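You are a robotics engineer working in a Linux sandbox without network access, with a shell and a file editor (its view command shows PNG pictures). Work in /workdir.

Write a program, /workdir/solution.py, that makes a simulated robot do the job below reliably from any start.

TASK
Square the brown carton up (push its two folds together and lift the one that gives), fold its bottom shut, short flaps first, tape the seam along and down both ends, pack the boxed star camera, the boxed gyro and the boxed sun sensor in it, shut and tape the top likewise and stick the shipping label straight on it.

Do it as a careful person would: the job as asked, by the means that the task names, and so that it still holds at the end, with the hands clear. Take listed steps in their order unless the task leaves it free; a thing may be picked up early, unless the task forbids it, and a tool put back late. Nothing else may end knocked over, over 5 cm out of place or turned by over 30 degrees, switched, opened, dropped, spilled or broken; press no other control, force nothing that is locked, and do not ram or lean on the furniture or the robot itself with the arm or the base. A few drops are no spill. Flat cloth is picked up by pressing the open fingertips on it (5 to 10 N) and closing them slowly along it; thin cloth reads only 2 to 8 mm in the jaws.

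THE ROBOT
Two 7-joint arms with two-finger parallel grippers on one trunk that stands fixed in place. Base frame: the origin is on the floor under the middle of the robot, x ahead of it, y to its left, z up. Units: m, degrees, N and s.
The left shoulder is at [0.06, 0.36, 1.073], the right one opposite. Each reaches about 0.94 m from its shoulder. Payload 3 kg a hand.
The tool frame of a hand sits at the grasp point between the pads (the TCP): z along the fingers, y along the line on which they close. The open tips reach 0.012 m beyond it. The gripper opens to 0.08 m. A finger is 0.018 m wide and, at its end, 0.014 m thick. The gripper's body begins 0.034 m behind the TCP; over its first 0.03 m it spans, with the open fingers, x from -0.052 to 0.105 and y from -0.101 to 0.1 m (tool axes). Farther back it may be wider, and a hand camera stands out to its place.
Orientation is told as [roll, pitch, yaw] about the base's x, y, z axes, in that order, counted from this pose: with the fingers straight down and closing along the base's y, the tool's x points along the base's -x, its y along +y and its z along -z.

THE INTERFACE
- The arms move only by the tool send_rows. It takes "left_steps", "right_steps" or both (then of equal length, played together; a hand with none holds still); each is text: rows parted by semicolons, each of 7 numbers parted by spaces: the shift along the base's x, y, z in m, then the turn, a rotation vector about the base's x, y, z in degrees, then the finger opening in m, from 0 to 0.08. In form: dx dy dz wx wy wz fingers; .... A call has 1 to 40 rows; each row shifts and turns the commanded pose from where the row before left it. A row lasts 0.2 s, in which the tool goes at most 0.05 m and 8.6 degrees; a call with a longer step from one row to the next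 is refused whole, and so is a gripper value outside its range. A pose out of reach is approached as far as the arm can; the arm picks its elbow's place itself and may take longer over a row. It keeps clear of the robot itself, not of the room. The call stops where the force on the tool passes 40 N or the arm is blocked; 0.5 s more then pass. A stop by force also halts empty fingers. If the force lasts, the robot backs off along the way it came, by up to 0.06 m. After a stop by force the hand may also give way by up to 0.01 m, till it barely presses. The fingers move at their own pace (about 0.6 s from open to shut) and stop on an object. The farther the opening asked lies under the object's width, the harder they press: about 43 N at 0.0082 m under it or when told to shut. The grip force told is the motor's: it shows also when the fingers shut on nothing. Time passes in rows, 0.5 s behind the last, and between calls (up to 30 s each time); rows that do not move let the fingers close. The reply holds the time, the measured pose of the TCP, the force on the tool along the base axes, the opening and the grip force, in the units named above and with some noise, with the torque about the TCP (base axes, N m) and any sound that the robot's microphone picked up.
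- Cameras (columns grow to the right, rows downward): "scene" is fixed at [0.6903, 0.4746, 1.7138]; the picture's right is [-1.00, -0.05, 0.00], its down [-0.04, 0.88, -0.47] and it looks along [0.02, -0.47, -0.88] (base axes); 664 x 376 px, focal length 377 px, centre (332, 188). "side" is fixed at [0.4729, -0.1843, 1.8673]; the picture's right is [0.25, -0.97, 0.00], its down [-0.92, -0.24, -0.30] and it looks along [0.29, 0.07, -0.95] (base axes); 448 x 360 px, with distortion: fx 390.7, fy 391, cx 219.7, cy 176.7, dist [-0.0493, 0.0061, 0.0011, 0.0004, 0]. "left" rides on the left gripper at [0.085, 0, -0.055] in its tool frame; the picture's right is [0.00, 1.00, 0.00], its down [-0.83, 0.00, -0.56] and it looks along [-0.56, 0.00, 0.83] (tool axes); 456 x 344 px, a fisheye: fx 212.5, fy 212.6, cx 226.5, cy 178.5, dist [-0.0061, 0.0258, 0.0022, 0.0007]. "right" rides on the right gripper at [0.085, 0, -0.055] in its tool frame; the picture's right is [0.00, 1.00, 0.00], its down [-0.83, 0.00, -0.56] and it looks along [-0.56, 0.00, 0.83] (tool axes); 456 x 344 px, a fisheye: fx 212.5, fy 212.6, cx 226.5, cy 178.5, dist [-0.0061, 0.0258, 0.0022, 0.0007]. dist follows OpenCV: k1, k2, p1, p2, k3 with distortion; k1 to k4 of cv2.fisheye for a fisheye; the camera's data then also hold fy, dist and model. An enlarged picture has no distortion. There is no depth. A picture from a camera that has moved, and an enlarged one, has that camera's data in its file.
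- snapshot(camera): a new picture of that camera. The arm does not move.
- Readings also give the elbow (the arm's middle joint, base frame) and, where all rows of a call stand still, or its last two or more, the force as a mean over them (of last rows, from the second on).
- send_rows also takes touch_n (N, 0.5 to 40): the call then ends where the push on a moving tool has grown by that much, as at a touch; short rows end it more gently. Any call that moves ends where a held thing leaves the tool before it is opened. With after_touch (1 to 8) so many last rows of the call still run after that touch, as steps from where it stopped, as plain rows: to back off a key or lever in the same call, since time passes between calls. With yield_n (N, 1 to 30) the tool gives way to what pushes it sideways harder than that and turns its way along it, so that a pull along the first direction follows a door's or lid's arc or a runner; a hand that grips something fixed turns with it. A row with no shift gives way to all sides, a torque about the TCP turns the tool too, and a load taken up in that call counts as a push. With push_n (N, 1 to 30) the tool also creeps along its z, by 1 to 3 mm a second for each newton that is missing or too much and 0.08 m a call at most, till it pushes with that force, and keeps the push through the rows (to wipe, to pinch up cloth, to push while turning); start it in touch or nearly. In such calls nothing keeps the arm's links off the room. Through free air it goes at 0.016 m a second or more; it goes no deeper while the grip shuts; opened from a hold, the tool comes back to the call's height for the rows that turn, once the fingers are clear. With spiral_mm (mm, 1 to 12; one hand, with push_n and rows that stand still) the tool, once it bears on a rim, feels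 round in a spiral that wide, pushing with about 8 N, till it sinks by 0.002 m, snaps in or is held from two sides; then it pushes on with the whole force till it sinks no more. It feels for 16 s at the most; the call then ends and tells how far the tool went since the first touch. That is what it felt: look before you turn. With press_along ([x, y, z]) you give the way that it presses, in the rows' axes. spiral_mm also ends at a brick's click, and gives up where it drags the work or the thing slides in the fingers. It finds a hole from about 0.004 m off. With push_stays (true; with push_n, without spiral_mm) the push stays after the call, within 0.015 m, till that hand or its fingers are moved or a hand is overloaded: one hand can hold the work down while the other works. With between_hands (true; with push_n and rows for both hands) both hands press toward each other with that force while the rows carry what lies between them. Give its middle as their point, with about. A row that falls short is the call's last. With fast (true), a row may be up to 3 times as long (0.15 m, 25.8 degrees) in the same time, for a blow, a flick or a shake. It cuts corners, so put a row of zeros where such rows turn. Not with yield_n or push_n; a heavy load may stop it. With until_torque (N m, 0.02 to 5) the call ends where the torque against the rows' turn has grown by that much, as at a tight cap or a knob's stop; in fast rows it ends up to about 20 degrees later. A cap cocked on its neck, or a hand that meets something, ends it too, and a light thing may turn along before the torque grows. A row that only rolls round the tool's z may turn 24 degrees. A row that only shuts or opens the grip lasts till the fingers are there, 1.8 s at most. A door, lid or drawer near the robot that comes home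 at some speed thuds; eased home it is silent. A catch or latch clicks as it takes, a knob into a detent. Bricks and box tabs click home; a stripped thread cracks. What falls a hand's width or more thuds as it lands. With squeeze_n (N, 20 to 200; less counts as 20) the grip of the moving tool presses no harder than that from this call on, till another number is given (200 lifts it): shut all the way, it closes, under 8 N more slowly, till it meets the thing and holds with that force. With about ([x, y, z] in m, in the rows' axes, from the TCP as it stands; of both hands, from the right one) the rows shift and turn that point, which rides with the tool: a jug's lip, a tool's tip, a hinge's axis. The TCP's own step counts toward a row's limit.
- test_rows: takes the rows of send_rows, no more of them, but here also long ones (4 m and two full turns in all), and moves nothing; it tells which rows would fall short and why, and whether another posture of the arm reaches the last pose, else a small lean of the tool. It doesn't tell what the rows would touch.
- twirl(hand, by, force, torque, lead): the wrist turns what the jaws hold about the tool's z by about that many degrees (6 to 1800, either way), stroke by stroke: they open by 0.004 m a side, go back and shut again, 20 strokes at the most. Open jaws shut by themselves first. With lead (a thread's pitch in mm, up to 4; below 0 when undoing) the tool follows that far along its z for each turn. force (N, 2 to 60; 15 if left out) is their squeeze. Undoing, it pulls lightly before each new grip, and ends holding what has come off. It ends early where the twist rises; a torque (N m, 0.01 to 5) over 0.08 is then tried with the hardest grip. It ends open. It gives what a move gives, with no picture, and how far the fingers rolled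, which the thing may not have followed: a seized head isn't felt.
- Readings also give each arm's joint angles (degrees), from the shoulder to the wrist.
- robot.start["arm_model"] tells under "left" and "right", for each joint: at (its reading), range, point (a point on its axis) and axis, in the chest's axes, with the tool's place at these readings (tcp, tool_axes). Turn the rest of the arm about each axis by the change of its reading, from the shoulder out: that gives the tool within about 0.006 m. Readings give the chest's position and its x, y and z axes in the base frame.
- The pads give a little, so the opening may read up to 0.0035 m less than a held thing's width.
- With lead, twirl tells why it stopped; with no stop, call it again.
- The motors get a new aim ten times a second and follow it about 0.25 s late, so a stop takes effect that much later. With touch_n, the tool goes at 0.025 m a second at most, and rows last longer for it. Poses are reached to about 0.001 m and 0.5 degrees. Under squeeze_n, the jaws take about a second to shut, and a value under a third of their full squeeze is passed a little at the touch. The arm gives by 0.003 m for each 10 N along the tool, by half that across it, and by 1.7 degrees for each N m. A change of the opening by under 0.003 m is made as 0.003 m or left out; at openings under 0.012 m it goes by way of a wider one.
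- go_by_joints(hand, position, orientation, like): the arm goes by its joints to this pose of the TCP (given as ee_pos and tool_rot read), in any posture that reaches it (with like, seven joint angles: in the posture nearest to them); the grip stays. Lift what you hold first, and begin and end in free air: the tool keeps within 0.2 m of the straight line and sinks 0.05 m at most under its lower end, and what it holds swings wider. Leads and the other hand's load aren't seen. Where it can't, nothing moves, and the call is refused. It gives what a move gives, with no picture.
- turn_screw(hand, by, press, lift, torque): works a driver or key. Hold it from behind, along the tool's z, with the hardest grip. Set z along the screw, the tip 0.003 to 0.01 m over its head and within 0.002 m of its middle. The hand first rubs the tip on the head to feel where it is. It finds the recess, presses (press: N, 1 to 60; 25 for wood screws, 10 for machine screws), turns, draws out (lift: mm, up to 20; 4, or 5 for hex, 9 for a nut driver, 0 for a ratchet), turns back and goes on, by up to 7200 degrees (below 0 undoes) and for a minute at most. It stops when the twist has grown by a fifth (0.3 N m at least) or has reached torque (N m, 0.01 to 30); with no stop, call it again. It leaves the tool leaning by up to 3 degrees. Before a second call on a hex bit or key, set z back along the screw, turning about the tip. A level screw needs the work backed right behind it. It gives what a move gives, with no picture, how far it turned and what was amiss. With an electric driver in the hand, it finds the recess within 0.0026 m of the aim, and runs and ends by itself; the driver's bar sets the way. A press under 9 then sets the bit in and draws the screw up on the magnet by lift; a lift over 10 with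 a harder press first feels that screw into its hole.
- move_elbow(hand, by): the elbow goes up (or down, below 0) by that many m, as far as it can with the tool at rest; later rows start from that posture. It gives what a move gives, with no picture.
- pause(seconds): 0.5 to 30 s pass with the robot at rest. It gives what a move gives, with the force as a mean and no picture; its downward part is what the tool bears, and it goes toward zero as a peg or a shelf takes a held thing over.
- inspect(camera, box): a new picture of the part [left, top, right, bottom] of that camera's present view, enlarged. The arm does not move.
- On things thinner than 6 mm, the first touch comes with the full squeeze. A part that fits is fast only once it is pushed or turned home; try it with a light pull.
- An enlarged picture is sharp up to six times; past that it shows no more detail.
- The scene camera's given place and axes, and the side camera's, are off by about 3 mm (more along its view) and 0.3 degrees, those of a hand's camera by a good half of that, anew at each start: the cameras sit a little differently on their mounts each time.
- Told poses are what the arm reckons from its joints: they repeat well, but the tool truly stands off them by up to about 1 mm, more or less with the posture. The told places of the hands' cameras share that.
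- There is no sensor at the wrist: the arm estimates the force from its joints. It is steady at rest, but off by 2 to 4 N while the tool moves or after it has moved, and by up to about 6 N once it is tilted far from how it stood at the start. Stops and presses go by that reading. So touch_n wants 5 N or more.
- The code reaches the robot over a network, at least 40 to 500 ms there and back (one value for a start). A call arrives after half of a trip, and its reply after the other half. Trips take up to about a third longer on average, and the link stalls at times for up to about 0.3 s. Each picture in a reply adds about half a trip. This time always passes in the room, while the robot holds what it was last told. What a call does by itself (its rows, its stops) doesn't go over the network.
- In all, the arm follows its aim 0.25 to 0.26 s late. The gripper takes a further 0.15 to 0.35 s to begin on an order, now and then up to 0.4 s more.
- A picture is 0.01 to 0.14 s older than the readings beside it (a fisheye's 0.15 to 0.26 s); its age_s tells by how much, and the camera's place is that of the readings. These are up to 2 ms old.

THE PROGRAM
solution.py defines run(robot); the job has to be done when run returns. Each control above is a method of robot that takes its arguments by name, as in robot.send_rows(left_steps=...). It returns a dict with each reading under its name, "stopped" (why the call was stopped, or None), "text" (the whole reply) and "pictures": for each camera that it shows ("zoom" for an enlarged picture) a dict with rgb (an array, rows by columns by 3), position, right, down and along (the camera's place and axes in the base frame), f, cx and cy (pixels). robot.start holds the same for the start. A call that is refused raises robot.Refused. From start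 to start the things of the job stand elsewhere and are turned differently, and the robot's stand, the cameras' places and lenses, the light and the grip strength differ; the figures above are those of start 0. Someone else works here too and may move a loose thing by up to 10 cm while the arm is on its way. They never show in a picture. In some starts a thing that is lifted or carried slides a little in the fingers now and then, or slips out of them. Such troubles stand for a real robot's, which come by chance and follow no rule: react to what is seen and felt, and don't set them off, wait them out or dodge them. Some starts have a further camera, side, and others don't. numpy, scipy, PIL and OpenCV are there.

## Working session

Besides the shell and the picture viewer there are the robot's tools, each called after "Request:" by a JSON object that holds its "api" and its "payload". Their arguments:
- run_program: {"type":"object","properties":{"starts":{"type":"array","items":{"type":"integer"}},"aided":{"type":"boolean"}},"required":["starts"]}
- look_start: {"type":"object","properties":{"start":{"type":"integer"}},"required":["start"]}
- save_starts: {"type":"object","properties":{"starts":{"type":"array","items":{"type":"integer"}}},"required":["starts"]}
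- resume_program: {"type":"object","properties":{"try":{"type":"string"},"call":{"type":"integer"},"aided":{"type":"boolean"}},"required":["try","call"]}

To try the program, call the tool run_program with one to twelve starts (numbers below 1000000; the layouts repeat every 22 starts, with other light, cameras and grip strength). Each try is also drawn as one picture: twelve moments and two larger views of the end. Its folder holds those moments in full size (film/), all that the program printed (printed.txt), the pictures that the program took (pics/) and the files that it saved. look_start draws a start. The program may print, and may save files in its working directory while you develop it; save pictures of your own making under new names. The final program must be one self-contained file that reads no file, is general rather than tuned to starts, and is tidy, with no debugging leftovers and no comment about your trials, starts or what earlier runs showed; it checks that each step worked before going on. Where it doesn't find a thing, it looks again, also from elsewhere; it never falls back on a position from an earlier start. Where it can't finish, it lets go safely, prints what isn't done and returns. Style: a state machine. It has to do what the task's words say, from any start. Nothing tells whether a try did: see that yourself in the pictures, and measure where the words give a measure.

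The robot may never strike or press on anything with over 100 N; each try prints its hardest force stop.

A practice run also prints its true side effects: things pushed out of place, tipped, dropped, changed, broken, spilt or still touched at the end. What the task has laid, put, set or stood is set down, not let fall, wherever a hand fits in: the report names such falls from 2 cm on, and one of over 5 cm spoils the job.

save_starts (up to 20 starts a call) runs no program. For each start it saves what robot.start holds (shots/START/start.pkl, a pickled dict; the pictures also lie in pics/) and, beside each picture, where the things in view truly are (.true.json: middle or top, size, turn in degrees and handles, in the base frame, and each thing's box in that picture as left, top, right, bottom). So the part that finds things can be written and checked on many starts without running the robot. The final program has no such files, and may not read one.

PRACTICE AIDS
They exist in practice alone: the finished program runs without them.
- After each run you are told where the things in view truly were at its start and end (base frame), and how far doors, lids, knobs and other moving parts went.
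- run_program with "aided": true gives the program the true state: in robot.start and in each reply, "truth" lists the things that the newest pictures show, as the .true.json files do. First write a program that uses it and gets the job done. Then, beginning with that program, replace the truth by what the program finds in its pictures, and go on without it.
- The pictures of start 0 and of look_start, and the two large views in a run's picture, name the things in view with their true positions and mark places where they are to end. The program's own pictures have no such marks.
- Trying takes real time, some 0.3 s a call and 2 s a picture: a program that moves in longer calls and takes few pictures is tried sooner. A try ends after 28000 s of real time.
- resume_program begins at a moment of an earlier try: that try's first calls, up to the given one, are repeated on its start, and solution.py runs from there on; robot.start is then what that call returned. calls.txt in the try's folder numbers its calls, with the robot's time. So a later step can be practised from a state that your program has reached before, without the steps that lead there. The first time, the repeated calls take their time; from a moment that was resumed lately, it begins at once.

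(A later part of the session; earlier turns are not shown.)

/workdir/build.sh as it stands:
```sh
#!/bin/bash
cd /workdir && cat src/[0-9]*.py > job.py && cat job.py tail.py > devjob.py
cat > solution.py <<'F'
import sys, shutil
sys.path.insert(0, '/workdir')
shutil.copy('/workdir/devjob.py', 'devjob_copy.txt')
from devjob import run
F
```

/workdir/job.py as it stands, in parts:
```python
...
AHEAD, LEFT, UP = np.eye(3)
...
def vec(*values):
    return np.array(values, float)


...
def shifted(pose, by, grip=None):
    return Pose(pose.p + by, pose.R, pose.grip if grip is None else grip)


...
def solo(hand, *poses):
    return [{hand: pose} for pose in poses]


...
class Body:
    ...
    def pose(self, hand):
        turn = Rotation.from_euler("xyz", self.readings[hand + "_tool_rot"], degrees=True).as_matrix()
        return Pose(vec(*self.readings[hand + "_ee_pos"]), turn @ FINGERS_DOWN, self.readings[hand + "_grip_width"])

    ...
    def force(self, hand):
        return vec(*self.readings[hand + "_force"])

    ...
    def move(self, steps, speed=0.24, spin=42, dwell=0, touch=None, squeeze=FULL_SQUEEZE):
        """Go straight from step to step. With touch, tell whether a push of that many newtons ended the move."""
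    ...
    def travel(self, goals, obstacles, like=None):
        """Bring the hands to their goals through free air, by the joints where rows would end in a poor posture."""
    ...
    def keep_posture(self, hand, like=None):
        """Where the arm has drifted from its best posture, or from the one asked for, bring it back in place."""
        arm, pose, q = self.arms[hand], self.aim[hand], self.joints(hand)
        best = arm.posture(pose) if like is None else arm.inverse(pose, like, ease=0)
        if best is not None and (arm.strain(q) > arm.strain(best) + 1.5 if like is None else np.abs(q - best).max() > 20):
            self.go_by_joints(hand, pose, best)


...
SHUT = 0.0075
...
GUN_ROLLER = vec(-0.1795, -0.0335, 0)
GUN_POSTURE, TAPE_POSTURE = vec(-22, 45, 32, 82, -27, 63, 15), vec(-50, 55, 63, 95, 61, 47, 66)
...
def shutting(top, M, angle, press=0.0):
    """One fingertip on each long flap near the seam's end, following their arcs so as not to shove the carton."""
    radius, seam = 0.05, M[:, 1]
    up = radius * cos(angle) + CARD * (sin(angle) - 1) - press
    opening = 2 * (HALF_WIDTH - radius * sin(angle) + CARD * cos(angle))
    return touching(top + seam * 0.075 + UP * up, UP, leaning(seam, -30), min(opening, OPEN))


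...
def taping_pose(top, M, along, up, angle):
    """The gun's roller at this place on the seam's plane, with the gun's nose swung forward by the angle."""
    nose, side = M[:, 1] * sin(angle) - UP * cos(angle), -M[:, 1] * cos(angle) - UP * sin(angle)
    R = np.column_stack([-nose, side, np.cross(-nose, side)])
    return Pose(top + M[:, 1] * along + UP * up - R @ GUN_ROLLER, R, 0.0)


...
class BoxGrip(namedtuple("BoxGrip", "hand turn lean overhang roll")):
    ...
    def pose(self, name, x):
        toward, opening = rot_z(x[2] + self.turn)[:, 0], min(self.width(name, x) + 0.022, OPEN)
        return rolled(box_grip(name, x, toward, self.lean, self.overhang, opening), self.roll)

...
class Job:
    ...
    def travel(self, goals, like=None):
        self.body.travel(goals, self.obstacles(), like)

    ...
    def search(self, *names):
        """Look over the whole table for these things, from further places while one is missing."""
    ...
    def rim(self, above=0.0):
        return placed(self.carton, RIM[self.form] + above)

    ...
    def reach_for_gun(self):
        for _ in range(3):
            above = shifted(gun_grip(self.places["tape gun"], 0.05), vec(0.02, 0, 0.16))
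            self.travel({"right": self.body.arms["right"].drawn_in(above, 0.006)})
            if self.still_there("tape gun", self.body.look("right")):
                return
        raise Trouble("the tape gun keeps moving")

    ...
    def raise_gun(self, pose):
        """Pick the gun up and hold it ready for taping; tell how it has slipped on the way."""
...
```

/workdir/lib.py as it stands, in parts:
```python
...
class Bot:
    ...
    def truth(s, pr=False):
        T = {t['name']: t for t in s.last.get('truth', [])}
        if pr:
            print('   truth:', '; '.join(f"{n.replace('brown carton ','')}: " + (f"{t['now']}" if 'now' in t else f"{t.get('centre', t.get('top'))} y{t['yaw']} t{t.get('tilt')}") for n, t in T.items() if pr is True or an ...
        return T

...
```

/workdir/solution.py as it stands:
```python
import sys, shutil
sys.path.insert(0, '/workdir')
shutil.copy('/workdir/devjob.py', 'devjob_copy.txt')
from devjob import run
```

```bash
cd /workdir && cat > exp1.py <<'E'
def experiment(self):
    body, (top, M) = self.body, self.rim(SHUT)
    across, seam = M[:, 0], M[:, 1]
    def roll(tag, *stations, **how):
        body.move([{"left": hold, "right": taping_pose(top, M, *at)} for at in stations], **how)
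        P = body.pose('right'); r = (P.p + P.R @ GUN_ROLLER - top) @ M
        F = body.force('right') @ M; T = vec(*body.readings['right_wrist_torque']) @ M
        c = TAP.truth.get('brown carton', {})
        print('X', tag, np.round(stations[-1], 3), 'r', r[1:].round(4), 'F', F[1:].round(1), 'T', T.round(2), 'g', P.grip, body.readings['right_gripper_force'], body.heard[7:], c.get('centre'), c.get('tilt'))
    self.reach_for_gun()
    body.keep_posture("right", GUN_POSTURE)
    hold, shut = shutting(top, M, 90, 0.007), [shutting(top, M, angle) for angle in (38, 50, 58, 66, 74, 82, 90)]
    self.travel({"left": shifted(shutting(top, M, 45), UP * 0.08)})
    body.move(solo("left", shut[0]))
    body.move(solo("left", *shut, hold), speed=0.017, dwell=2)
    self.raise_gun(taping_pose(top - across * 0.16, M, -0.15, -0.01, 12))
    for a, mode in TRIALS:
        print('X ----', a, mode)
        roll('near', (-0.147, -0.05, a), (-0.135, -0.05, a), speed=0.15, dwell=3)
        if mode == 'steps':
            for d in (-0.127, -0.124, -0.121, -0.118, -0.115, -0.112):
                roll('in', (d, -0.05, a), speed=0.02, dwell=3)
            d = -0.112
        else:
            d = -0.113
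            roll('in', (d, -0.05, a), speed=0.02, dwell=3)
        for z in (-0.038, -0.027, -0.016):
            if mode == 'dab':
                roll('dab', (-0.126, z - 0.011, a), (-0.126, z, a), (d, z, a), speed=0.03, dwell=3)
            else:
                roll('up', (d, z, a), speed=0.03, dwell=3)
        roll('edge', (-0.125, -0.008, a), (-0.125, 0.008, a), (-0.115, 0.015, a), speed=0.03)
        roll('top', (-0.104, 0.014, a), (-0.1, 0.003, a), speed=0.02)
        roll('off', (-0.1, 0.03, a), (-0.2, 0.06, a), (-0.2, -0.05, a), speed=0.1)
E
cat > cfg.py <<'E'
RESUME=['062_start17/state_101.pkl']
WATCH=()
TRIALS=[(12,'steps'),(12,'dab'),(3,'steps'),(3,'dab'),(-5,'steps'),(-12,'steps')]
exec(open('/workdir/exp1.py').read())
def hook(job): experiment(job); return True
E
./build.sh
```

```text
(no output)
```

Request:
{"api": "resume_program", "payload": {"try": "062_start17", "call": 101, "aided": true}}

```text
start 17: the program ran to its end; ended at 212 s after 1 calls; force stops 1, the hardest at 40 N; side effects: none; picture: runs/063_start17/film.png
truly, at the start (base frame, m): brown carton middle [0.688, -0.114, 0.742], turned -107.0 degrees; boxed star camera middle [0.639, -0.566, 0.761], turned 137.0 degrees; brown carton inside top [0.645, -0.1, 0.818], turned -107.0 degrees; boxed gyro middle [0.923, -0.138, 0.76], turned 120.0 degrees; boxed sun sensor middle [0.75, 0.145, 0.756], turned -110.0 degrees; shipping label middle [0.907, 0.2, 0.815], turned -102.0 degrees; brown carton back bottom flap middle [0.559, -0.231, 0.751], turned to 0.0 degrees (shut 90.0, open 0.0); brown carton right bottom flap middle [0.552, -0.265, 0.744], turned to -0.0 degrees (shut 90.0, open 0.0); brown carton left bottom flap middle [0.617, -0.055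, 0.748], turned to 0.0 degrees (shut 90.0, open 0.0); brown carton front bottom flap middle [0.603, -0.087, 0.742], turned to 0.0 degrees (shut 90.0, open 0.0); brown carton right wall middle [0.633, -0.291, 0.744], turned to 2.0 degrees (shut 90.0, open 0.0); brown carton back wall middle [0.643, -0.257, 0.751], turned to 178.0 degrees (shut 90.0, open 0.0); brown carton left wall middle [0.698, -0.08, 0.748], turned to 2.0 degrees (shut 90.0, open 0.0); brown carton left top flap middle [0.779, -0.105, 0.748], turned to 0.0 degrees (shut 90.0, open 0.0); brown carton back top flap middle [0.728, -0.283, 0.751], turned to 0.0 degrees (shut 90.0, open 0.0); brown carton front top flap middle [0.773, -0.14, 0.742], turned to 0.0 degrees (shut 90.0, open 0.0)
truly, at the end (base frame, m): brown carton middle [0.665, 0.19, 0.742], turned -90.0 degrees; boxed star camera middle [0.639, -0.566, 0.761], turned 137.0 degrees; brown carton inside top [0.62, 0.19, 0.818], turned -90.0 degrees; boxed gyro middle [0.619, -0.451, 0.76], turned 45.0 degrees; boxed sun sensor middle [0.741, 0.356, 0.756], turned -91.0 degrees; shipping label middle [0.907, 0.2, 0.815], turned -102.0 degrees; red tape gun middle [0.873, -0.464, 0.769], turned -2.0 degrees; brown carton back bottom flap middle [0.576, 0.064, 0.826], turned to 0.2 degrees (shut 90.0, open 0.0); leaflet middle [1.082, -0.165, 0.873], turned -88.0 degrees; brown carton back wall middle [0.664, 0.064, 0.826], turned to 147.5 degrees (shut 90.0, open 0.0); brown carton left bottom flap middle [0.58, 0.238, 0.785], turned to 0.9 degrees (shut 90.0, open 0.0); brown carton left wall middle [0.665, 0.238, 0.786], turned to 32.5 degrees (shut 90.0, open 0.0); brown carton back top flap middle [0.753, 0.064, 0.826], turned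 to 0.1 degrees (shut 90.0, open 0.0); brown carton right bottom flap middle [0.579, 0.016, 0.782], turned to 0.0 degrees (shut 90.0, open 0.0); brown carton front bottom flap middle [0.576, 0.19, 0.742], turned to -0.0 degrees (shut 90.0, open 0.0); brown carton left top flap middle [0.75, 0.238, 0.786], turned to 0.1 degrees (shut 90.0, open 0.0)
truly, parts that move: brown carton back bottom flap turns from 90 (shut) to 0 (open) degrees: 0 at the start, 0 to 0.2 on the way, 0.2 at the end; brown carton right bottom flap turns from 90 (shut) to 0 (open) degrees: -0 at the start, -0 to -0 on the way, 0 at the end; brown carton left bottom flap turns from 90 (shut) to 0 (open) degrees: 0 at the start, 0 to 0.9 on the way, 0.9 at the end; brown carton front bottom flap turns from 90 (shut) to 0 (open) degrees: 0 at the start, 0 to 0.2 on the way, -0 at the end; brown carton right wall turns from 90 (shut) to 0 (open) degrees: 2 at the start, 2 to 132.8 on the way, 32.5 at the end; brown carton back wall turns from 90 (shut) to 0 (open) degrees: 178 at the start, 47.2 to 178 on the way, 147.5 at the end; brown carton left wall turns from 90 (shut) to 0 (open) degrees: 2 at the start, 2 to 132.8 on the way, 32.5 at the end; brown carton left top flap turns from 90 (shut) to 0 (open) degrees: 0 at the start, 0 to 0.1 on the way, 0.1 at the end
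^^^^^^^^^^^^^^^^^^^^^^^^^^^^^^^^^^^^^^^^^^^^^^^^^^^^^^^^^^^^^^^^^^^^^^^^^^^^^^^^^^^^^^^^^^^^^^^^^^^^^^
  File "/workdir/devjob.py", line 898, in move
    if self.send({hand: path[first:first + 41] for hand, path in paths.items()}, touch, squeeze):
       ~~~~~~~~~^^^^^^^^^^^^^^^^^^^^^^^^^^^^^^^^^^^^^^^^^^^^^^^^^^^^^^^^^^^^^^^^^^^^^^^^^^^^^^^^
  File "/workdir/devjob.py", line 930, in send
    raise trouble_from(reply["stopped"] or "a pose is out of reach")
devjob.Trouble: a pose is out of reach
devjob.Trouble: a pose is out of reach
```

```bash
cd /workdir && sed -i 's/062_start17.state_101/056_start17\/state_82/' cfg.py && ./build.sh; sed -n 62,114p runs/062_start17/log.txt | grep "find flat\|STATE" | cut -c1-200
```

```text
STATE make_room call 32 t=66 wall=106
STATE square_up call 32 t=66 wall=107
    find flat: None fits [(0.97, 0.39, [0.686, -0.113, -17.25, 2.0])] truth: brown carton [0.688, -0.114, 0.742] y-107.0 t0 brown carton inside [0.645, -0.1, 0.818] y-107.0 tNone lw=2.0 lb=0.0 lt=0.0 
STATE survey call 35 t=70 wall=113
    find flat: [  0.6872  -0.1097 -17.25     2.    ] fits [(0.98, 0.95)] truth: brown carton [0.688, -0.114, 0.742] y-107.0 t0 brown carton inside [0.645, -0.1, 0.818] y-107.0 tNone bt=0.0 bb=0.0 rb=-
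STATE make_room call 38 t=75 wall=122
STATE square_up call 38 t=75 wall=123
    find flat: None fits [(0.97, 0.4, [0.689, -0.112, -17.625, 2.0])] truth: brown carton [0.688, -0.114, 0.742] y-107.0 t0 brown carton inside [0.645, -0.1, 0.818] y-107.0 tNone lw=2.0 lb=0.0 lt=0.0 
STATE survey call 41 t=81 wall=132
    find flat: [  0.6879  -0.1106 -17.25     2.    ] fits [(0.98, 0.95)] truth: brown carton [0.688, -0.114, 0.742] y-107.0 t0 brown carton inside [0.645, -0.1, 0.818] y-107.0 tNone bt=0.0 bb=0.0 rb=-
STATE make_room call 44 t=86 wall=142
STATE square_up call 44 t=86 wall=142
    find flat: None fits [(0.97, 0.39, [0.688, -0.113, -17.25, 2.0])] truth: brown carton inside [0.645, -0.1, 0.818] y-107.0 tNone lw=2.0 lt=0.0 lb=0.0 rb=-0.0 rt=-0.0 bb=0.0 bt=0.0 ft=0.0 fb=0.0
STATE survey call 47 t=92 wall=153
    find flat: [  0.6881  -0.1101 -17.25     2.    ] fits [(0.98, 0.95)] truth: brown carton [0.688, -0.114, 0.742] y-107.0 t0 brown carton inside [0.645, -0.1, 0.818] y-107.0 tNone bt=0.0 bb=0.0 rb=-
STATE make_room call 50 t=97 wall=162
STATE square_up call 50 t=97 wall=162
```

Request:
{"api": "resume_program", "payload": {"try": "056_start17", "call": 82, "aided": true}}

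```text
start 17: the program ran to its end; ended at 343 s after 82 calls; force stops 0; side effects: pk carton back bottom is still touched; pk carton front bottom is still touched; pk gun is still touched; picture: runs/064_start17/film.png
truly, at the start (base frame, m): brown carton middle [0.688, -0.114, 0.742], turned -107.0 degrees; boxed star camera middle [0.639, -0.566, 0.761], turned 137.0 degrees; brown carton inside top [0.645, -0.1, 0.818], turned -107.0 degrees; boxed gyro middle [0.923, -0.138, 0.76], turned 120.0 degrees; boxed sun sensor middle [0.75, 0.145, 0.756], turned -110.0 degrees; shipping label middle [0.907, 0.2, 0.815], turned -102.0 degrees; brown carton back bottom flap middle [0.559, -0.231, 0.751], turned to 0.0 degrees (shut 90.0, open 0.0); brown carton right bottom flap middle [0.552, -0.265, 0.744], turned to -0.0 degrees (shut 90.0, open 0.0); brown carton left bottom flap middle [0.617, -0.055, 0.748], turned to 0.0 degrees (shut 90.0, open 0.0); brown carton front bottom flap middle [0.603, -0.087, 0.742], turned to 0.0 degrees (shut 90.0, open 0.0); brown carton right wall middle [0.633, -0.291, 0.744], turned to 2.0 degrees (shut 90.0, open 0.0); brown carton back wall middle [0.643, -0.257, 0.751], turned to 178.0 degrees (shut 90.0, open 0.0); brown carton left wall middle [0.698, -0.08, 0.748], turned to 2.0 degrees (shut 90.0, open 0.0); brown carton left top flap middle [0.779, -0.105, 0.748], turned to 0.0 degrees (shut 90.0, open 0.0); brown carton back top flap middle [0.728, -0.283, 0.751], turned to 0.0 degrees (shut 90.0, open 0.0); brown carton front top flap middle [0.773, -0.14, 0.742], turned to 0.0 degrees (shut 90.0, open 0.0)
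truly, at the end (base frame, m): brown carton middle [0.615, -0.093, 0.866], turned -21.0 degrees; boxed star camera middle [0.639, -0.566, 0.761], turned 137.0 degrees; brown carton inside top [0.643, -0.021, 0.911], turned -21.0 degrees; boxed gyro middle [0.58, -0.45, 0.76], turned 45.0 degrees; boxed sun sensor middle [0.741, 0.356, 0.756], turned -90.0 degrees; shipping label middle [0.907, 0.2, 0.815], turned -102.0 degrees; brown carton left bottom flap middle [0.577, 0.003, 0.913], turned to 90.8 degrees (shut 90.0, open 0.0); brown carton left wall middle [0.542, 0.018, 0.866], turned to 87.4 degrees (shut 90.0, open 0.0); red tape gun middle [0.854, -0.106, 1.008], turned -27.0 degrees; brown carton front bottom flap middle [0.629, -0.057, 0.917], turned to 90.3 degrees (shut 90.0, open 0.0); brown carton back bottom flap middle [0.663, 0.012, 0.917], turned to 90.4 degrees (shut 90.0, open 0.0); brown carton back wall middle [0.677, 0.048, 0.866], turned to 92.6 degrees (shut 90.0, open 0.0); brown carton right bottom flap middle [0.715, -0.048, 0.912], turned to 92.4 degrees (shut 90.0, open 0.0); brown carton left top flap middle [0.542, 0.018, 0.781], turned to 0.0 degrees (shut 90.0, open 0.0); brown carton back top flap middle [0.677, 0.048, 0.778], turned to 0.7 degrees (shut 90.0, open 0.0); brown carton right wall middle [0.75, -0.063, 0.866], turned to 87.4 degrees (shut 90.0, open 0.0)
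truly, parts that move: brown carton back bottom flap turns from 90 (shut) to 0 (open) degrees: 0 at the start, 0 to 90.4 on the way, 90.4 at the end; brown carton right bottom flap turns from 90 (shut) to 0 (open) degrees: -0 at the start, -0 to 92.5 on the way, 92.4 at the end; brown carton left bottom flap turns from 90 (shut) to 0 (open) degrees: 0 at the start, 0 to 91 on the way, 90.8 at the end; brown carton front bottom flap turns from 90 (shut) to 0 (open) degrees: 0 at the start, 0 to 90.3 on the way, 90.3 at the end; brown carton right wall turns from 90 (shut) to 0 (open) degrees: 2 at the start, 2 to 87.4 on the way, 87.4 at the end; brown carton back wall turns from 90 (shut) to 0 (open) degrees: 178 at the start, 92.6 to 178 on the way, 92.6 at the end; brown carton left wall turns from 90 (shut) to 0 (open) degrees: 2 at the start, 2 to 87.4 on the way, 87.4 at the end; brown carton left top flap turns from 90 (shut) to 0 (open) degrees: 0 at the start, 0 to 0 on the way, 0 at the end
last state tape t=343
X ---- 12 steps
X near [-0.135 -0.05  12.   ] r [-0.1341 -0.0492] F [ 0.2 -5.6] T [-0.34 -0.36 -0.18] g 0.0221 21.1  [0.615, -0.093, 0.866] 90
X in [-0.127 -0.05  12.   ] r [-0.1262 -0.0489] F [-0.5 -6.2] T [-0.17 -0.5  -0.01] g 0.0221 21.2  [0.615, -0.093, 0.866] 90
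X in [-0.124 -0.05  12.   ] r [-0.1241 -0.0494] F [-0.6 -5.7] T [-0.2  -0.44 -0.07] g 0.0221 21.2  [0.615, -0.093, 0.866] 90
X in [-0.121 -0.05  12.   ] r [-0.1237 -0.0506] F [-2.3 -5. ] T [-0.59 -0.26 -0.15] g 0.0221 21.1  [0.615,
```

```bash
cd /workdir && grep "^X" runs/064_start17/log.txt | cut -c3-150 | tr -s ' '
```

```text
---- 12 steps
near [-0.135 -0.05 12. ] r [-0.1341 -0.0492] F [ 0.2 -5.6] T [-0.34 -0.36 -0.18] g 0.0221 21.1 [0.615, -0.093, 0.866] 90
in [-0.127 -0.05 12. ] r [-0.1262 -0.0489] F [-0.5 -6.2] T [-0.17 -0.5 -0.01] g 0.0221 21.2 [0.615, -0.093, 0.866] 90
in [-0.124 -0.05 12. ] r [-0.1241 -0.0494] F [-0.6 -5.7] T [-0.2 -0.44 -0.07] g 0.0221 21.2 [0.615, -0.093, 0.866] 90
in [-0.121 -0.05 12. ] r [-0.1237 -0.0506] F [-2.3 -5. ] T [-0.59 -0.26 -0.15] g 0.0221 21.1 [0.615, -0.093, 0.866] 90
in [-0.118 -0.05 12. ] r [-0.1214 -0.0508] F [-3.2 -4.7] T [-0.79 -0.21 -0.15] g 0.0221 20.9 [0.615, -0.093, 0.866] 90
in [-0.115 -0.05 12. ] r [-0.1187 -0.0506] F [-3.8 -4.7] T [-0.78 -0.15 0.02] g 0.0224 21.1 rip [0.615, -0.093, 0.866] 90
in [-0.112 -0.05 12. ] r [-0.1156 -0.0504] F [-3.3 -5.4] T [-0.86 -0.17 -0.21] g 0.0228 20.9 [0.615, -0.093, 0.866] 90
up [-0.112 -0.038 12. ] r [-0.1155 -0.0383] F [-1.8 -5.7] T [-0.79 -0.44 -0.32] g 0.0228 21.0 [0.615, -0.093, 0.866] 90
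up [-0.112 -0.027 12. ] r [-0.1154 -0.0278] F [-2.9 -7.5] T [-0.86 -0.66 -0.32] g 0.0228 21.0 [0.615, -0.093, 0.866] 90
up [-0.112 -0.016 12. ] r [-0.1153 -0.0168] F [-3.4 -7.9] T [-0.67 -0.62 -0.09] g 0.0228 20.7 [0.615, -0.093, 0.866] 90
edge [-0.115 0.015 12. ] r [-0.1143 0.016 ] F [-0.5 -6.4] T [-0.18 -0.5 -0.04] g 0.0221 20.9 [0.615, -0.093, 0.866] 90
top [-0.1 0.003 12. ] r [-0.0963 0.0089] F [0.7 5.6] T [ 0.34 -0.31 -0.32] g 0.0221 20.8 snap, rip [0.615, -0.093, 0.866] 90
off [-0.2 -0.05 12. ] r [-0.1986 -0.0491] F [ 1.5 -6. ] T [-0.15 -0.38 -0.07] g 0.0221 20.5 snap [0.615, -0.093, 0.866] 90
---- 12 dab
near [-0.135 -0.05 12. ] r [-0.1337 -0.0492] F [ 1.7 -6.1] T [-0.25 -0.53 -0.21] g 0.0221 21.3 [0.615, -0.093, 0.866] 90
in [-0.113 -0.05 12. ] r [-0.1184 -0.0505] F [-4.5 -4.9] T [-0.81 -0.39 -0.14] g 0.0224 21.5 rip [0.615, -0.093, 0.866] 90
dab [-0.113 -0.038 12. ] r [-0.1177 -0.0394] F [-3.1 -6.5] T [-0.87 -0.32 -0.34] g 0.0224 20.8 [0.615, -0.093, 0.866] 90
dab [-0.113 -0.027 12. ] r [-0.1181 -0.028 ] F [-4.6 -6.8] T [-0.86 -0.66 -0.08] g 0.0224 21.1 rip [0.615, -0.093, 0.866] 90
dab [-0.113 -0.016 12. ] r [-0.1179 -0.0165] F [-4.1 -6.3] T [-0.87 -0.45 -0.01] g 0.0224 21.0 rip [0.615, -0.093, 0.866] 90
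edge [-0.115 0.015 12. ] r [-0.115 0.0154] F [ 0.3 -6.9] T [-0.29 -0.53 -0.06] g 0.0221 20.9 [0.615, -0.093, 0.866] 90
top [-0.1 0.003 12. ] r [-0.0967 0.0091] F [-0. 5.3] T [ 0.36 -0.39 -0.15] g 0.0228 21.2 rip [0.615, -0.093, 0.866] 90
off [-0.2 -0.05 12. ] r [-0.1997 -0.049 ] F [ 1. -5.3] T [-0.16 -0.22 -0.09] g 0.0221 21.1 snap [0.615, -0.093, 0.866] 90
---- 3 steps
near [-0.135 -0.05 3. ] r [-0.1336 -0.0489] F [ 1.1 -5.4] T [-0.15 -0.51 -0.26] g 0.0221 20.5 [0.615, -0.093, 0.866] 90
in [-0.127 -0.05 3. ] r [-0.126 -0.049] F [ 0.2 -6. ] T [-0.16 -0.56 -0.08] g 0.0221 21.1 [0.615, -0.093, 0.866] 90
in [-0.124 -0.05 3. ] r [-0.1244 -0.0491] F [-1.5 -6.7] T [-0.48 -0.63 -0.14] g 0.0221 21.0 [0.615, -0.093, 0.866] 90
in [-0.121 -0.05 3. ] r [-0.1241 -0.0499] F [-2.7 -6.9] T [-0.83 -0.46 -0.26] g 0.0221 21.0 [0.615, -0.093, 0.866] 90
in [-0.118 -0.05 3. ] r [-0.1218 -0.0495] F [-3.1 -6.2] T [-0.75 -0.43 -0.11] g 0.0221 20.9 [0.615, -0.093, 0.866] 90
in [-0.115 -0.05 3. ] r [-0.1189 -0.0495] F [-3.8 -5.6] T [-0.94 -0.35 -0.14] g 0.0224 21.2 [0.615, -0.093, 0.866] 90
in [-0.112 -0.05 3. ] r [-0.1166 -0.05 ] F [-3.5 -5.7] T [-0.89 -0.28 -0.15] g 0.0224 21.3 [0.615, -0.093, 0.866] 90
up [-0.112 -0.038 3. ] r [-0.1158 -0.038 ] F [-4.1 -6.1] T [-0.93 -0.53 -0.18] g 0.0228 21.3 [0.615, -0.093, 0.866] 90
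up [-0.112 -0.027 3. ] r [-0.1159 -0.027 ] F [-2.9 -5.4] T [-0.85 -0.34 -0.1 ] g 0.0228 20.7 [0.615, -0.093, 0.866] 90
up [-0.112 -0.016 3. ] r [-0.1156 -0.0159] F [-2.4 -5.9] T [-0.86 -0.36 -0.27] g 0.0228 21.4 [0.615, -0.093, 0.866] 90
edge [-0.115 0.015 3. ] r [-0.1131 0.0158] F [ 0. -5.] T [-0.25 -0.39 -0.23] g 0.0221 21.0 [0.615, -0.093, 0.866] 90
top [-0.1 0.003 3. ] r [-0.0974 0.0107] F [-0.4 11.2] T [ 0.49 -0.38 -0.16] g 0.0228 20.9 rip [0.615, -0.093, 0.866] 90
off [-0.2 -0.05 3. ] r [-0.1993 -0.0492] F [ 0.4 -5.4] T [-0.34 -0.32 -0.17] g 0.0221 20.8 snap [0.615, -0.093, 0.866] 90
---- 3 dab
near [-0.135 -0.05 3. ] r [-0.1341 -0.0493] F [ 0.3 -6.4] T [-0.17 -0.43 -0.23] g 0.0221 20.6 [0.615, -0.093, 0.866] 90
in [-0.113 -0.05 3. ] r [-0.1183 -0.0503] F [-3.6 -4.6] T [-1. -0.46 -0.32] g 0.0224 21.0 [0.615, -0.093, 0.866] 90
dab [-0.113 -0.038 3. ] r [-0.1177 -0.0376] F [-3.3 -5.7] T [-1.01 -0.41 -0.12] g 0.0224 20.9 rip [0.615, -0.093, 0.866] 90
dab [-0.113 -0.027 3. ] r [-0.1179 -0.0274] F [-2.5 -6. ] T [-0.91 -0.41 -0.23] g 0.0224 21.4 [0.615, -0.093, 0.866] 90
dab [-0.113 -0.016 3. ] r [-0.1176 -0.0165] F [-2.8 -5.3] T [-0.76 -0.34 -0.21] g 0.0224 21.1 [0.615, -0.093, 0.866] 90
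edge [-0.115 0.015 3. ] r [-0.1151 0.0155] F [-0.7 -5. ] T [-0.3 -0.43 -0.09] g 0.0221 20.8 [0.615, -0.093, 0.866] 90
top [-0.1 0.003 3. ] r [-0.0962 0.0099] F [-2. 10.1] T [ 0.45 -0.25 0. ] g 0.0238 21.3 rip [0.615, -0.093, 0.866] 90
off [-0.2 -0.05 3. ] r [-0.1995 -0.0493] F [ 0.5 -4.8] T [-0.23 -0.11 -0.13] g 0.0221 21.1 snap [0.615, -0.093, 0.866] 90
---- -5 steps
near [-0.135 -0.05 -5. ] r [-0.1336 -0.0491] F [-0. -6.7] T [-0.28 -0.51 0. ] g 0.0221 20.9 [0.615, -0.093, 0.866] 90
in [-0.127 -0.05 -5. ] r [-0.1259 -0.049 ] F [ 0.1 -5.8] T [-0.16 -0.41 -0.21] g 0.0221 20.8 [0.615, -0.093, 0.866] 90
in [-0.124 -0.05 -5. ] r [-0.1238 -0.0496] F [ 0.4 -6.9] T [-0.24 -0.6 -0.21] g 0.0221 21.5 [0.615, -0.093, 0.866] 90
in [-0.121 -0.05 -5. ] r [-0.1231 -0.0496] F [-1. -6.] T [-0.58 -0.4 -0.33] g 0.0221 21.3 [0.615, -0.093, 0.866] 90
in [-0.118 -0.05 -5. ] r [-0.1222 -0.0495] F [-2.2 -5.7] T [-0.77 -0.4 -0.42] g 0.0221 21.2 [0.615, -0.093, 0.866] 90
in [-0.115 -0.05 -5. ] r [-0.1189 -0.0493] F [-2.9 -5.2] T [-0.94 -0.42 -0.42] g 0.0224 21.1 [0.615, -0.093, 0.866] 90
in [-0.112 -0.05 -5. ] r [-0.1156 -0.0498] F [-2.7 -5.4] T [-0.79 -0.44 -0.25] g 0.0224 21.2 [0.615, -0.093, 0.866] 90
up [-0.112 -0.038 -5. ] r [-0.1155 -0.0379] F [-1.6 -6. ] T [-0.76 -0.39 -0.27] g 0.0224 20.8 [0.615, -0.093, 0.866] 90
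up [-0.112 -0.027 -5. ] r [-0.1156 -0.0269] F [-3.1 -5.6] T [-0.89 -0.13 -0.26] g 0.0224 21.0 [0.615, -0.093, 0.866] 90
up [-0.112 -0.016 -5. ] r [-0.1153 -0.0161] F [-3.3 -5.6] T [-0.84 -0.3 -0.21] g 0.0224 21.0 [0.615, -0.093, 0.866] 90
edge [-0.115 0.015 -5. ] r [-0.1143 0.0159] F [-0.2 -5.2] T [-0.14 -0.36 -0.05] g 0.0221 21.2 [0.615, -0.093, 0.866] 90
top [-0.1 0.003 -5. ] r [-0.1055 0.0029] F [-2.9 -3.6] T [-0.8 -0.29 -0.29] g 0.0234 21.1 rip [0.615, -0.093, 0.866] 90
off [-0.2 -0.05 -5. ] r [-0.1988 -0.0484] F [-0.4 -4.5] T [-0.19 -0.21 -0.05] g 0.0221 21.3 snap [0.615, -0.093, 0.866] 90
---- -12 steps
near [ -0.135 -0.05 -12. ] r [-0.1332 -0.0492] F [ 0.6 -5.2] T [-0.24 -0.26 -0.29] g 0.0221 21.3 [0.615, -0.093, 0.866] 90
in [ -0.127 -0.05 -12. ] r [-0.1268 -0.0491] F [ 1.2 -6.4] T [-0.3 -0.44 -0.36] g 0.0221 20.7 [0.615, -0.093, 0.866] 90
in [ -0.124 -0.05 -12. ] r [-0.1238 -0.0491] F [ 1.4 -5.9] T [-0.28 -0.5 -0.23] g 0.0221 21.1 [0.615, -0.093, 0.866] 90
in [ -0.121 -0.05 -12. ] r [-0.1216 -0.0487] F [-0.2 -5.3] T [-0.66 -0.33 -0.35] g 0.0221 21.3 [0.615, -0.093, 0.866] 90
in [ -0.118 -0.05 -12. ] r [-0.1208 -0.049 ] F [-2.6 -6.7] T [-0.85 -0.33 -0.24] g 0.0221 20.5 [0.615, -0.093, 0.866] 90
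in [ -0.115 -0.05 -12. ] r [-0.1188 -0.0492] F [-2.9 -6. ] T [-0.84 -0.5 -0.28] g 0.0221 20.9 [0.615, -0.093, 0.866] 90
in [ -0.112 -0.05 -12. ] r [-0.1164 -0.0486] F [-3.2 -5. ] T [-0.97 -0.32 -0.29] g 0.0224 21.3 [0.615, -0.093, 0.867] 90
up [ -0.112 -0.038 -12. ] r [-0.1151 -0.0378] F [-1.8 -6.4] T [-0.7 -0.29 -0.45] g 0.0224 21.2 rip [0.615, -0.093, 0.866] 90
up [ -0.112 -0.027 -12. ] r [-0.1151 -0.0263] F [-1.9 -6.5] T [-0.66 -0.31 -0.38] g 0.0224 21.2 [0.615, -0.093, 0.866] 90
up [ -0.112 -0.016 -12. ] r [-0.1151 -0.0153] F [-0.8 -6.4] T [-0.81 -0.36 -0.39] g 0.0224 20.8 [0.615, -0.093, 0.866] 90
edge [ -0.115 0.015 -12. ] r [-0.1152 0.0153] F [-1. -6.] T [-0.27 -0.48 -0.09] g 0.0221 20.7 [0.615, -0.093, 0.866] 90
top [ -0.1 0.003 -12. ] r [-0.106 0.004] F [-3.3 -3.2] T [-1.06 -0.11 -0.26] g 0.0231 20.6 rip [0.615, -0.093, 0.866] 90
off [ -0.2 -0.05 -12. ] r [-0.1991 -0.0485] F [ 0.1 -4. ] T [-0.26 -0.16 -0.19] g 0.0221 20.8 rip, snap [0.615, -0.093, 0.866] 90
```

```bash
cd /workdir && python3 - <<'E'
import glob,re,collections
out=collections.defaultdict(list)
for f in sorted(glob.glob('runs/0[4-6]*/log.txt')):
    run=f.split('/')[1]
    if int(run[:3])<48: continue
    for l in open(f):
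        m=re.search(r'slip tape gun (.*) truth: red tape gun \[(.*)\] y(\S+) t(\d+)',l)
        if m and int(m[4])>60: out[run].append(f"{float(m[2].split(',')[2]):.3f}/{m[4]}")
for r,v in out.items(): print(r[:3],r[9:],*v,end=' | ')
print()
for f in sorted(glob.glob('runs/0[4-6]*/log.txt')):
    for l in open(f):
        if 'slip label' in l:
            m=re.search(r'slip label (\[.*?\]|None)',l); v=m[1]
            if v=='None' or max(abs(float(a))/s for a,s in zip(v[1:-1].split(),(0.008,0.008,4)))>1: print(f[5:16],v,end='; ')
E
```

```text
048 0 1.120/90 1.120/90 1.049/90 | 048 2 1.119/90 1.117/90 1.118/90 1.120/91 1.045/90 1.046/90 1.043/90 1.046/91 | 051 14 1.122/90 1.048/90 | 051 17 1.118/95 | 051 2 1.117/90 1.047/90 | 053 11 1.119/90 1.047/90 | 053 3 1.122/90 1.049/90 1.049/90 | 053 6 1.116/90 1.118/93 1.116/90 1.119/90 1.119/90 | 054 19 1.119/90 1.047/90 1.046/90 | 054 20 1.116/90 1.045/90 | 054 5 1.121/91 1.048/90 | 054 7 1.123/92 1.049/91 | 054 8 1.119/90 1.047/90 | 054 9 1.119/90 1.045/90 1.045/91 | 055 8 1.009/90 | 056 1 1.008/90 0.935/90 0.935/90 0.935/91 0.936/90 0.936/90 0.936/90 0.935/90 0.936/90 | 056 10 1.009/90 0.937/90 | 056 12 1.004/90 0.932/90 | 056 13 1.011/91 0.939/90 | 056 17 1.008/90 1.008/91 1.007/90 1.007/90 1.008/91 1.006/90 1.007/90 1.008/91 | 056 21 1.008/92 0.936/90 | 056 4 1.008/90 0.935/90 | 056 6 1.007/90 | 057 17 1.008/90 1.008/91 | 059 17 1.040/90 | 062 1 1.040/90 0.966/90 | 062 15 1.040/91 1.039/95 | 062 16 1.038/90 0.964/90 | 062 17 1.038/90 1.039/91 1.039/90 1.039/90 1.039/91 1.040/90 1.039/90 1.040/90 | 062 18 1.039/90 0.965/90 | 062 28 1.041/90 0.965/90 0.965/90 | 062 7 1.043/91 1.041/91 0.969/91 0.971/91 0.970/90 0.970/91 0.970/90 0.971/91 0.970/91 0.971/90 | 062 9 1.040/90 0.966/90 | 064 17 1.039/91 | 
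050_start0/ [ -0.0036  -0.0091 -11.    ]; 050_start0/ [  0.0057  -0.011  -13.5   ]; 050_start0/ [  0.      -0.0085 -12.    ]; 
```

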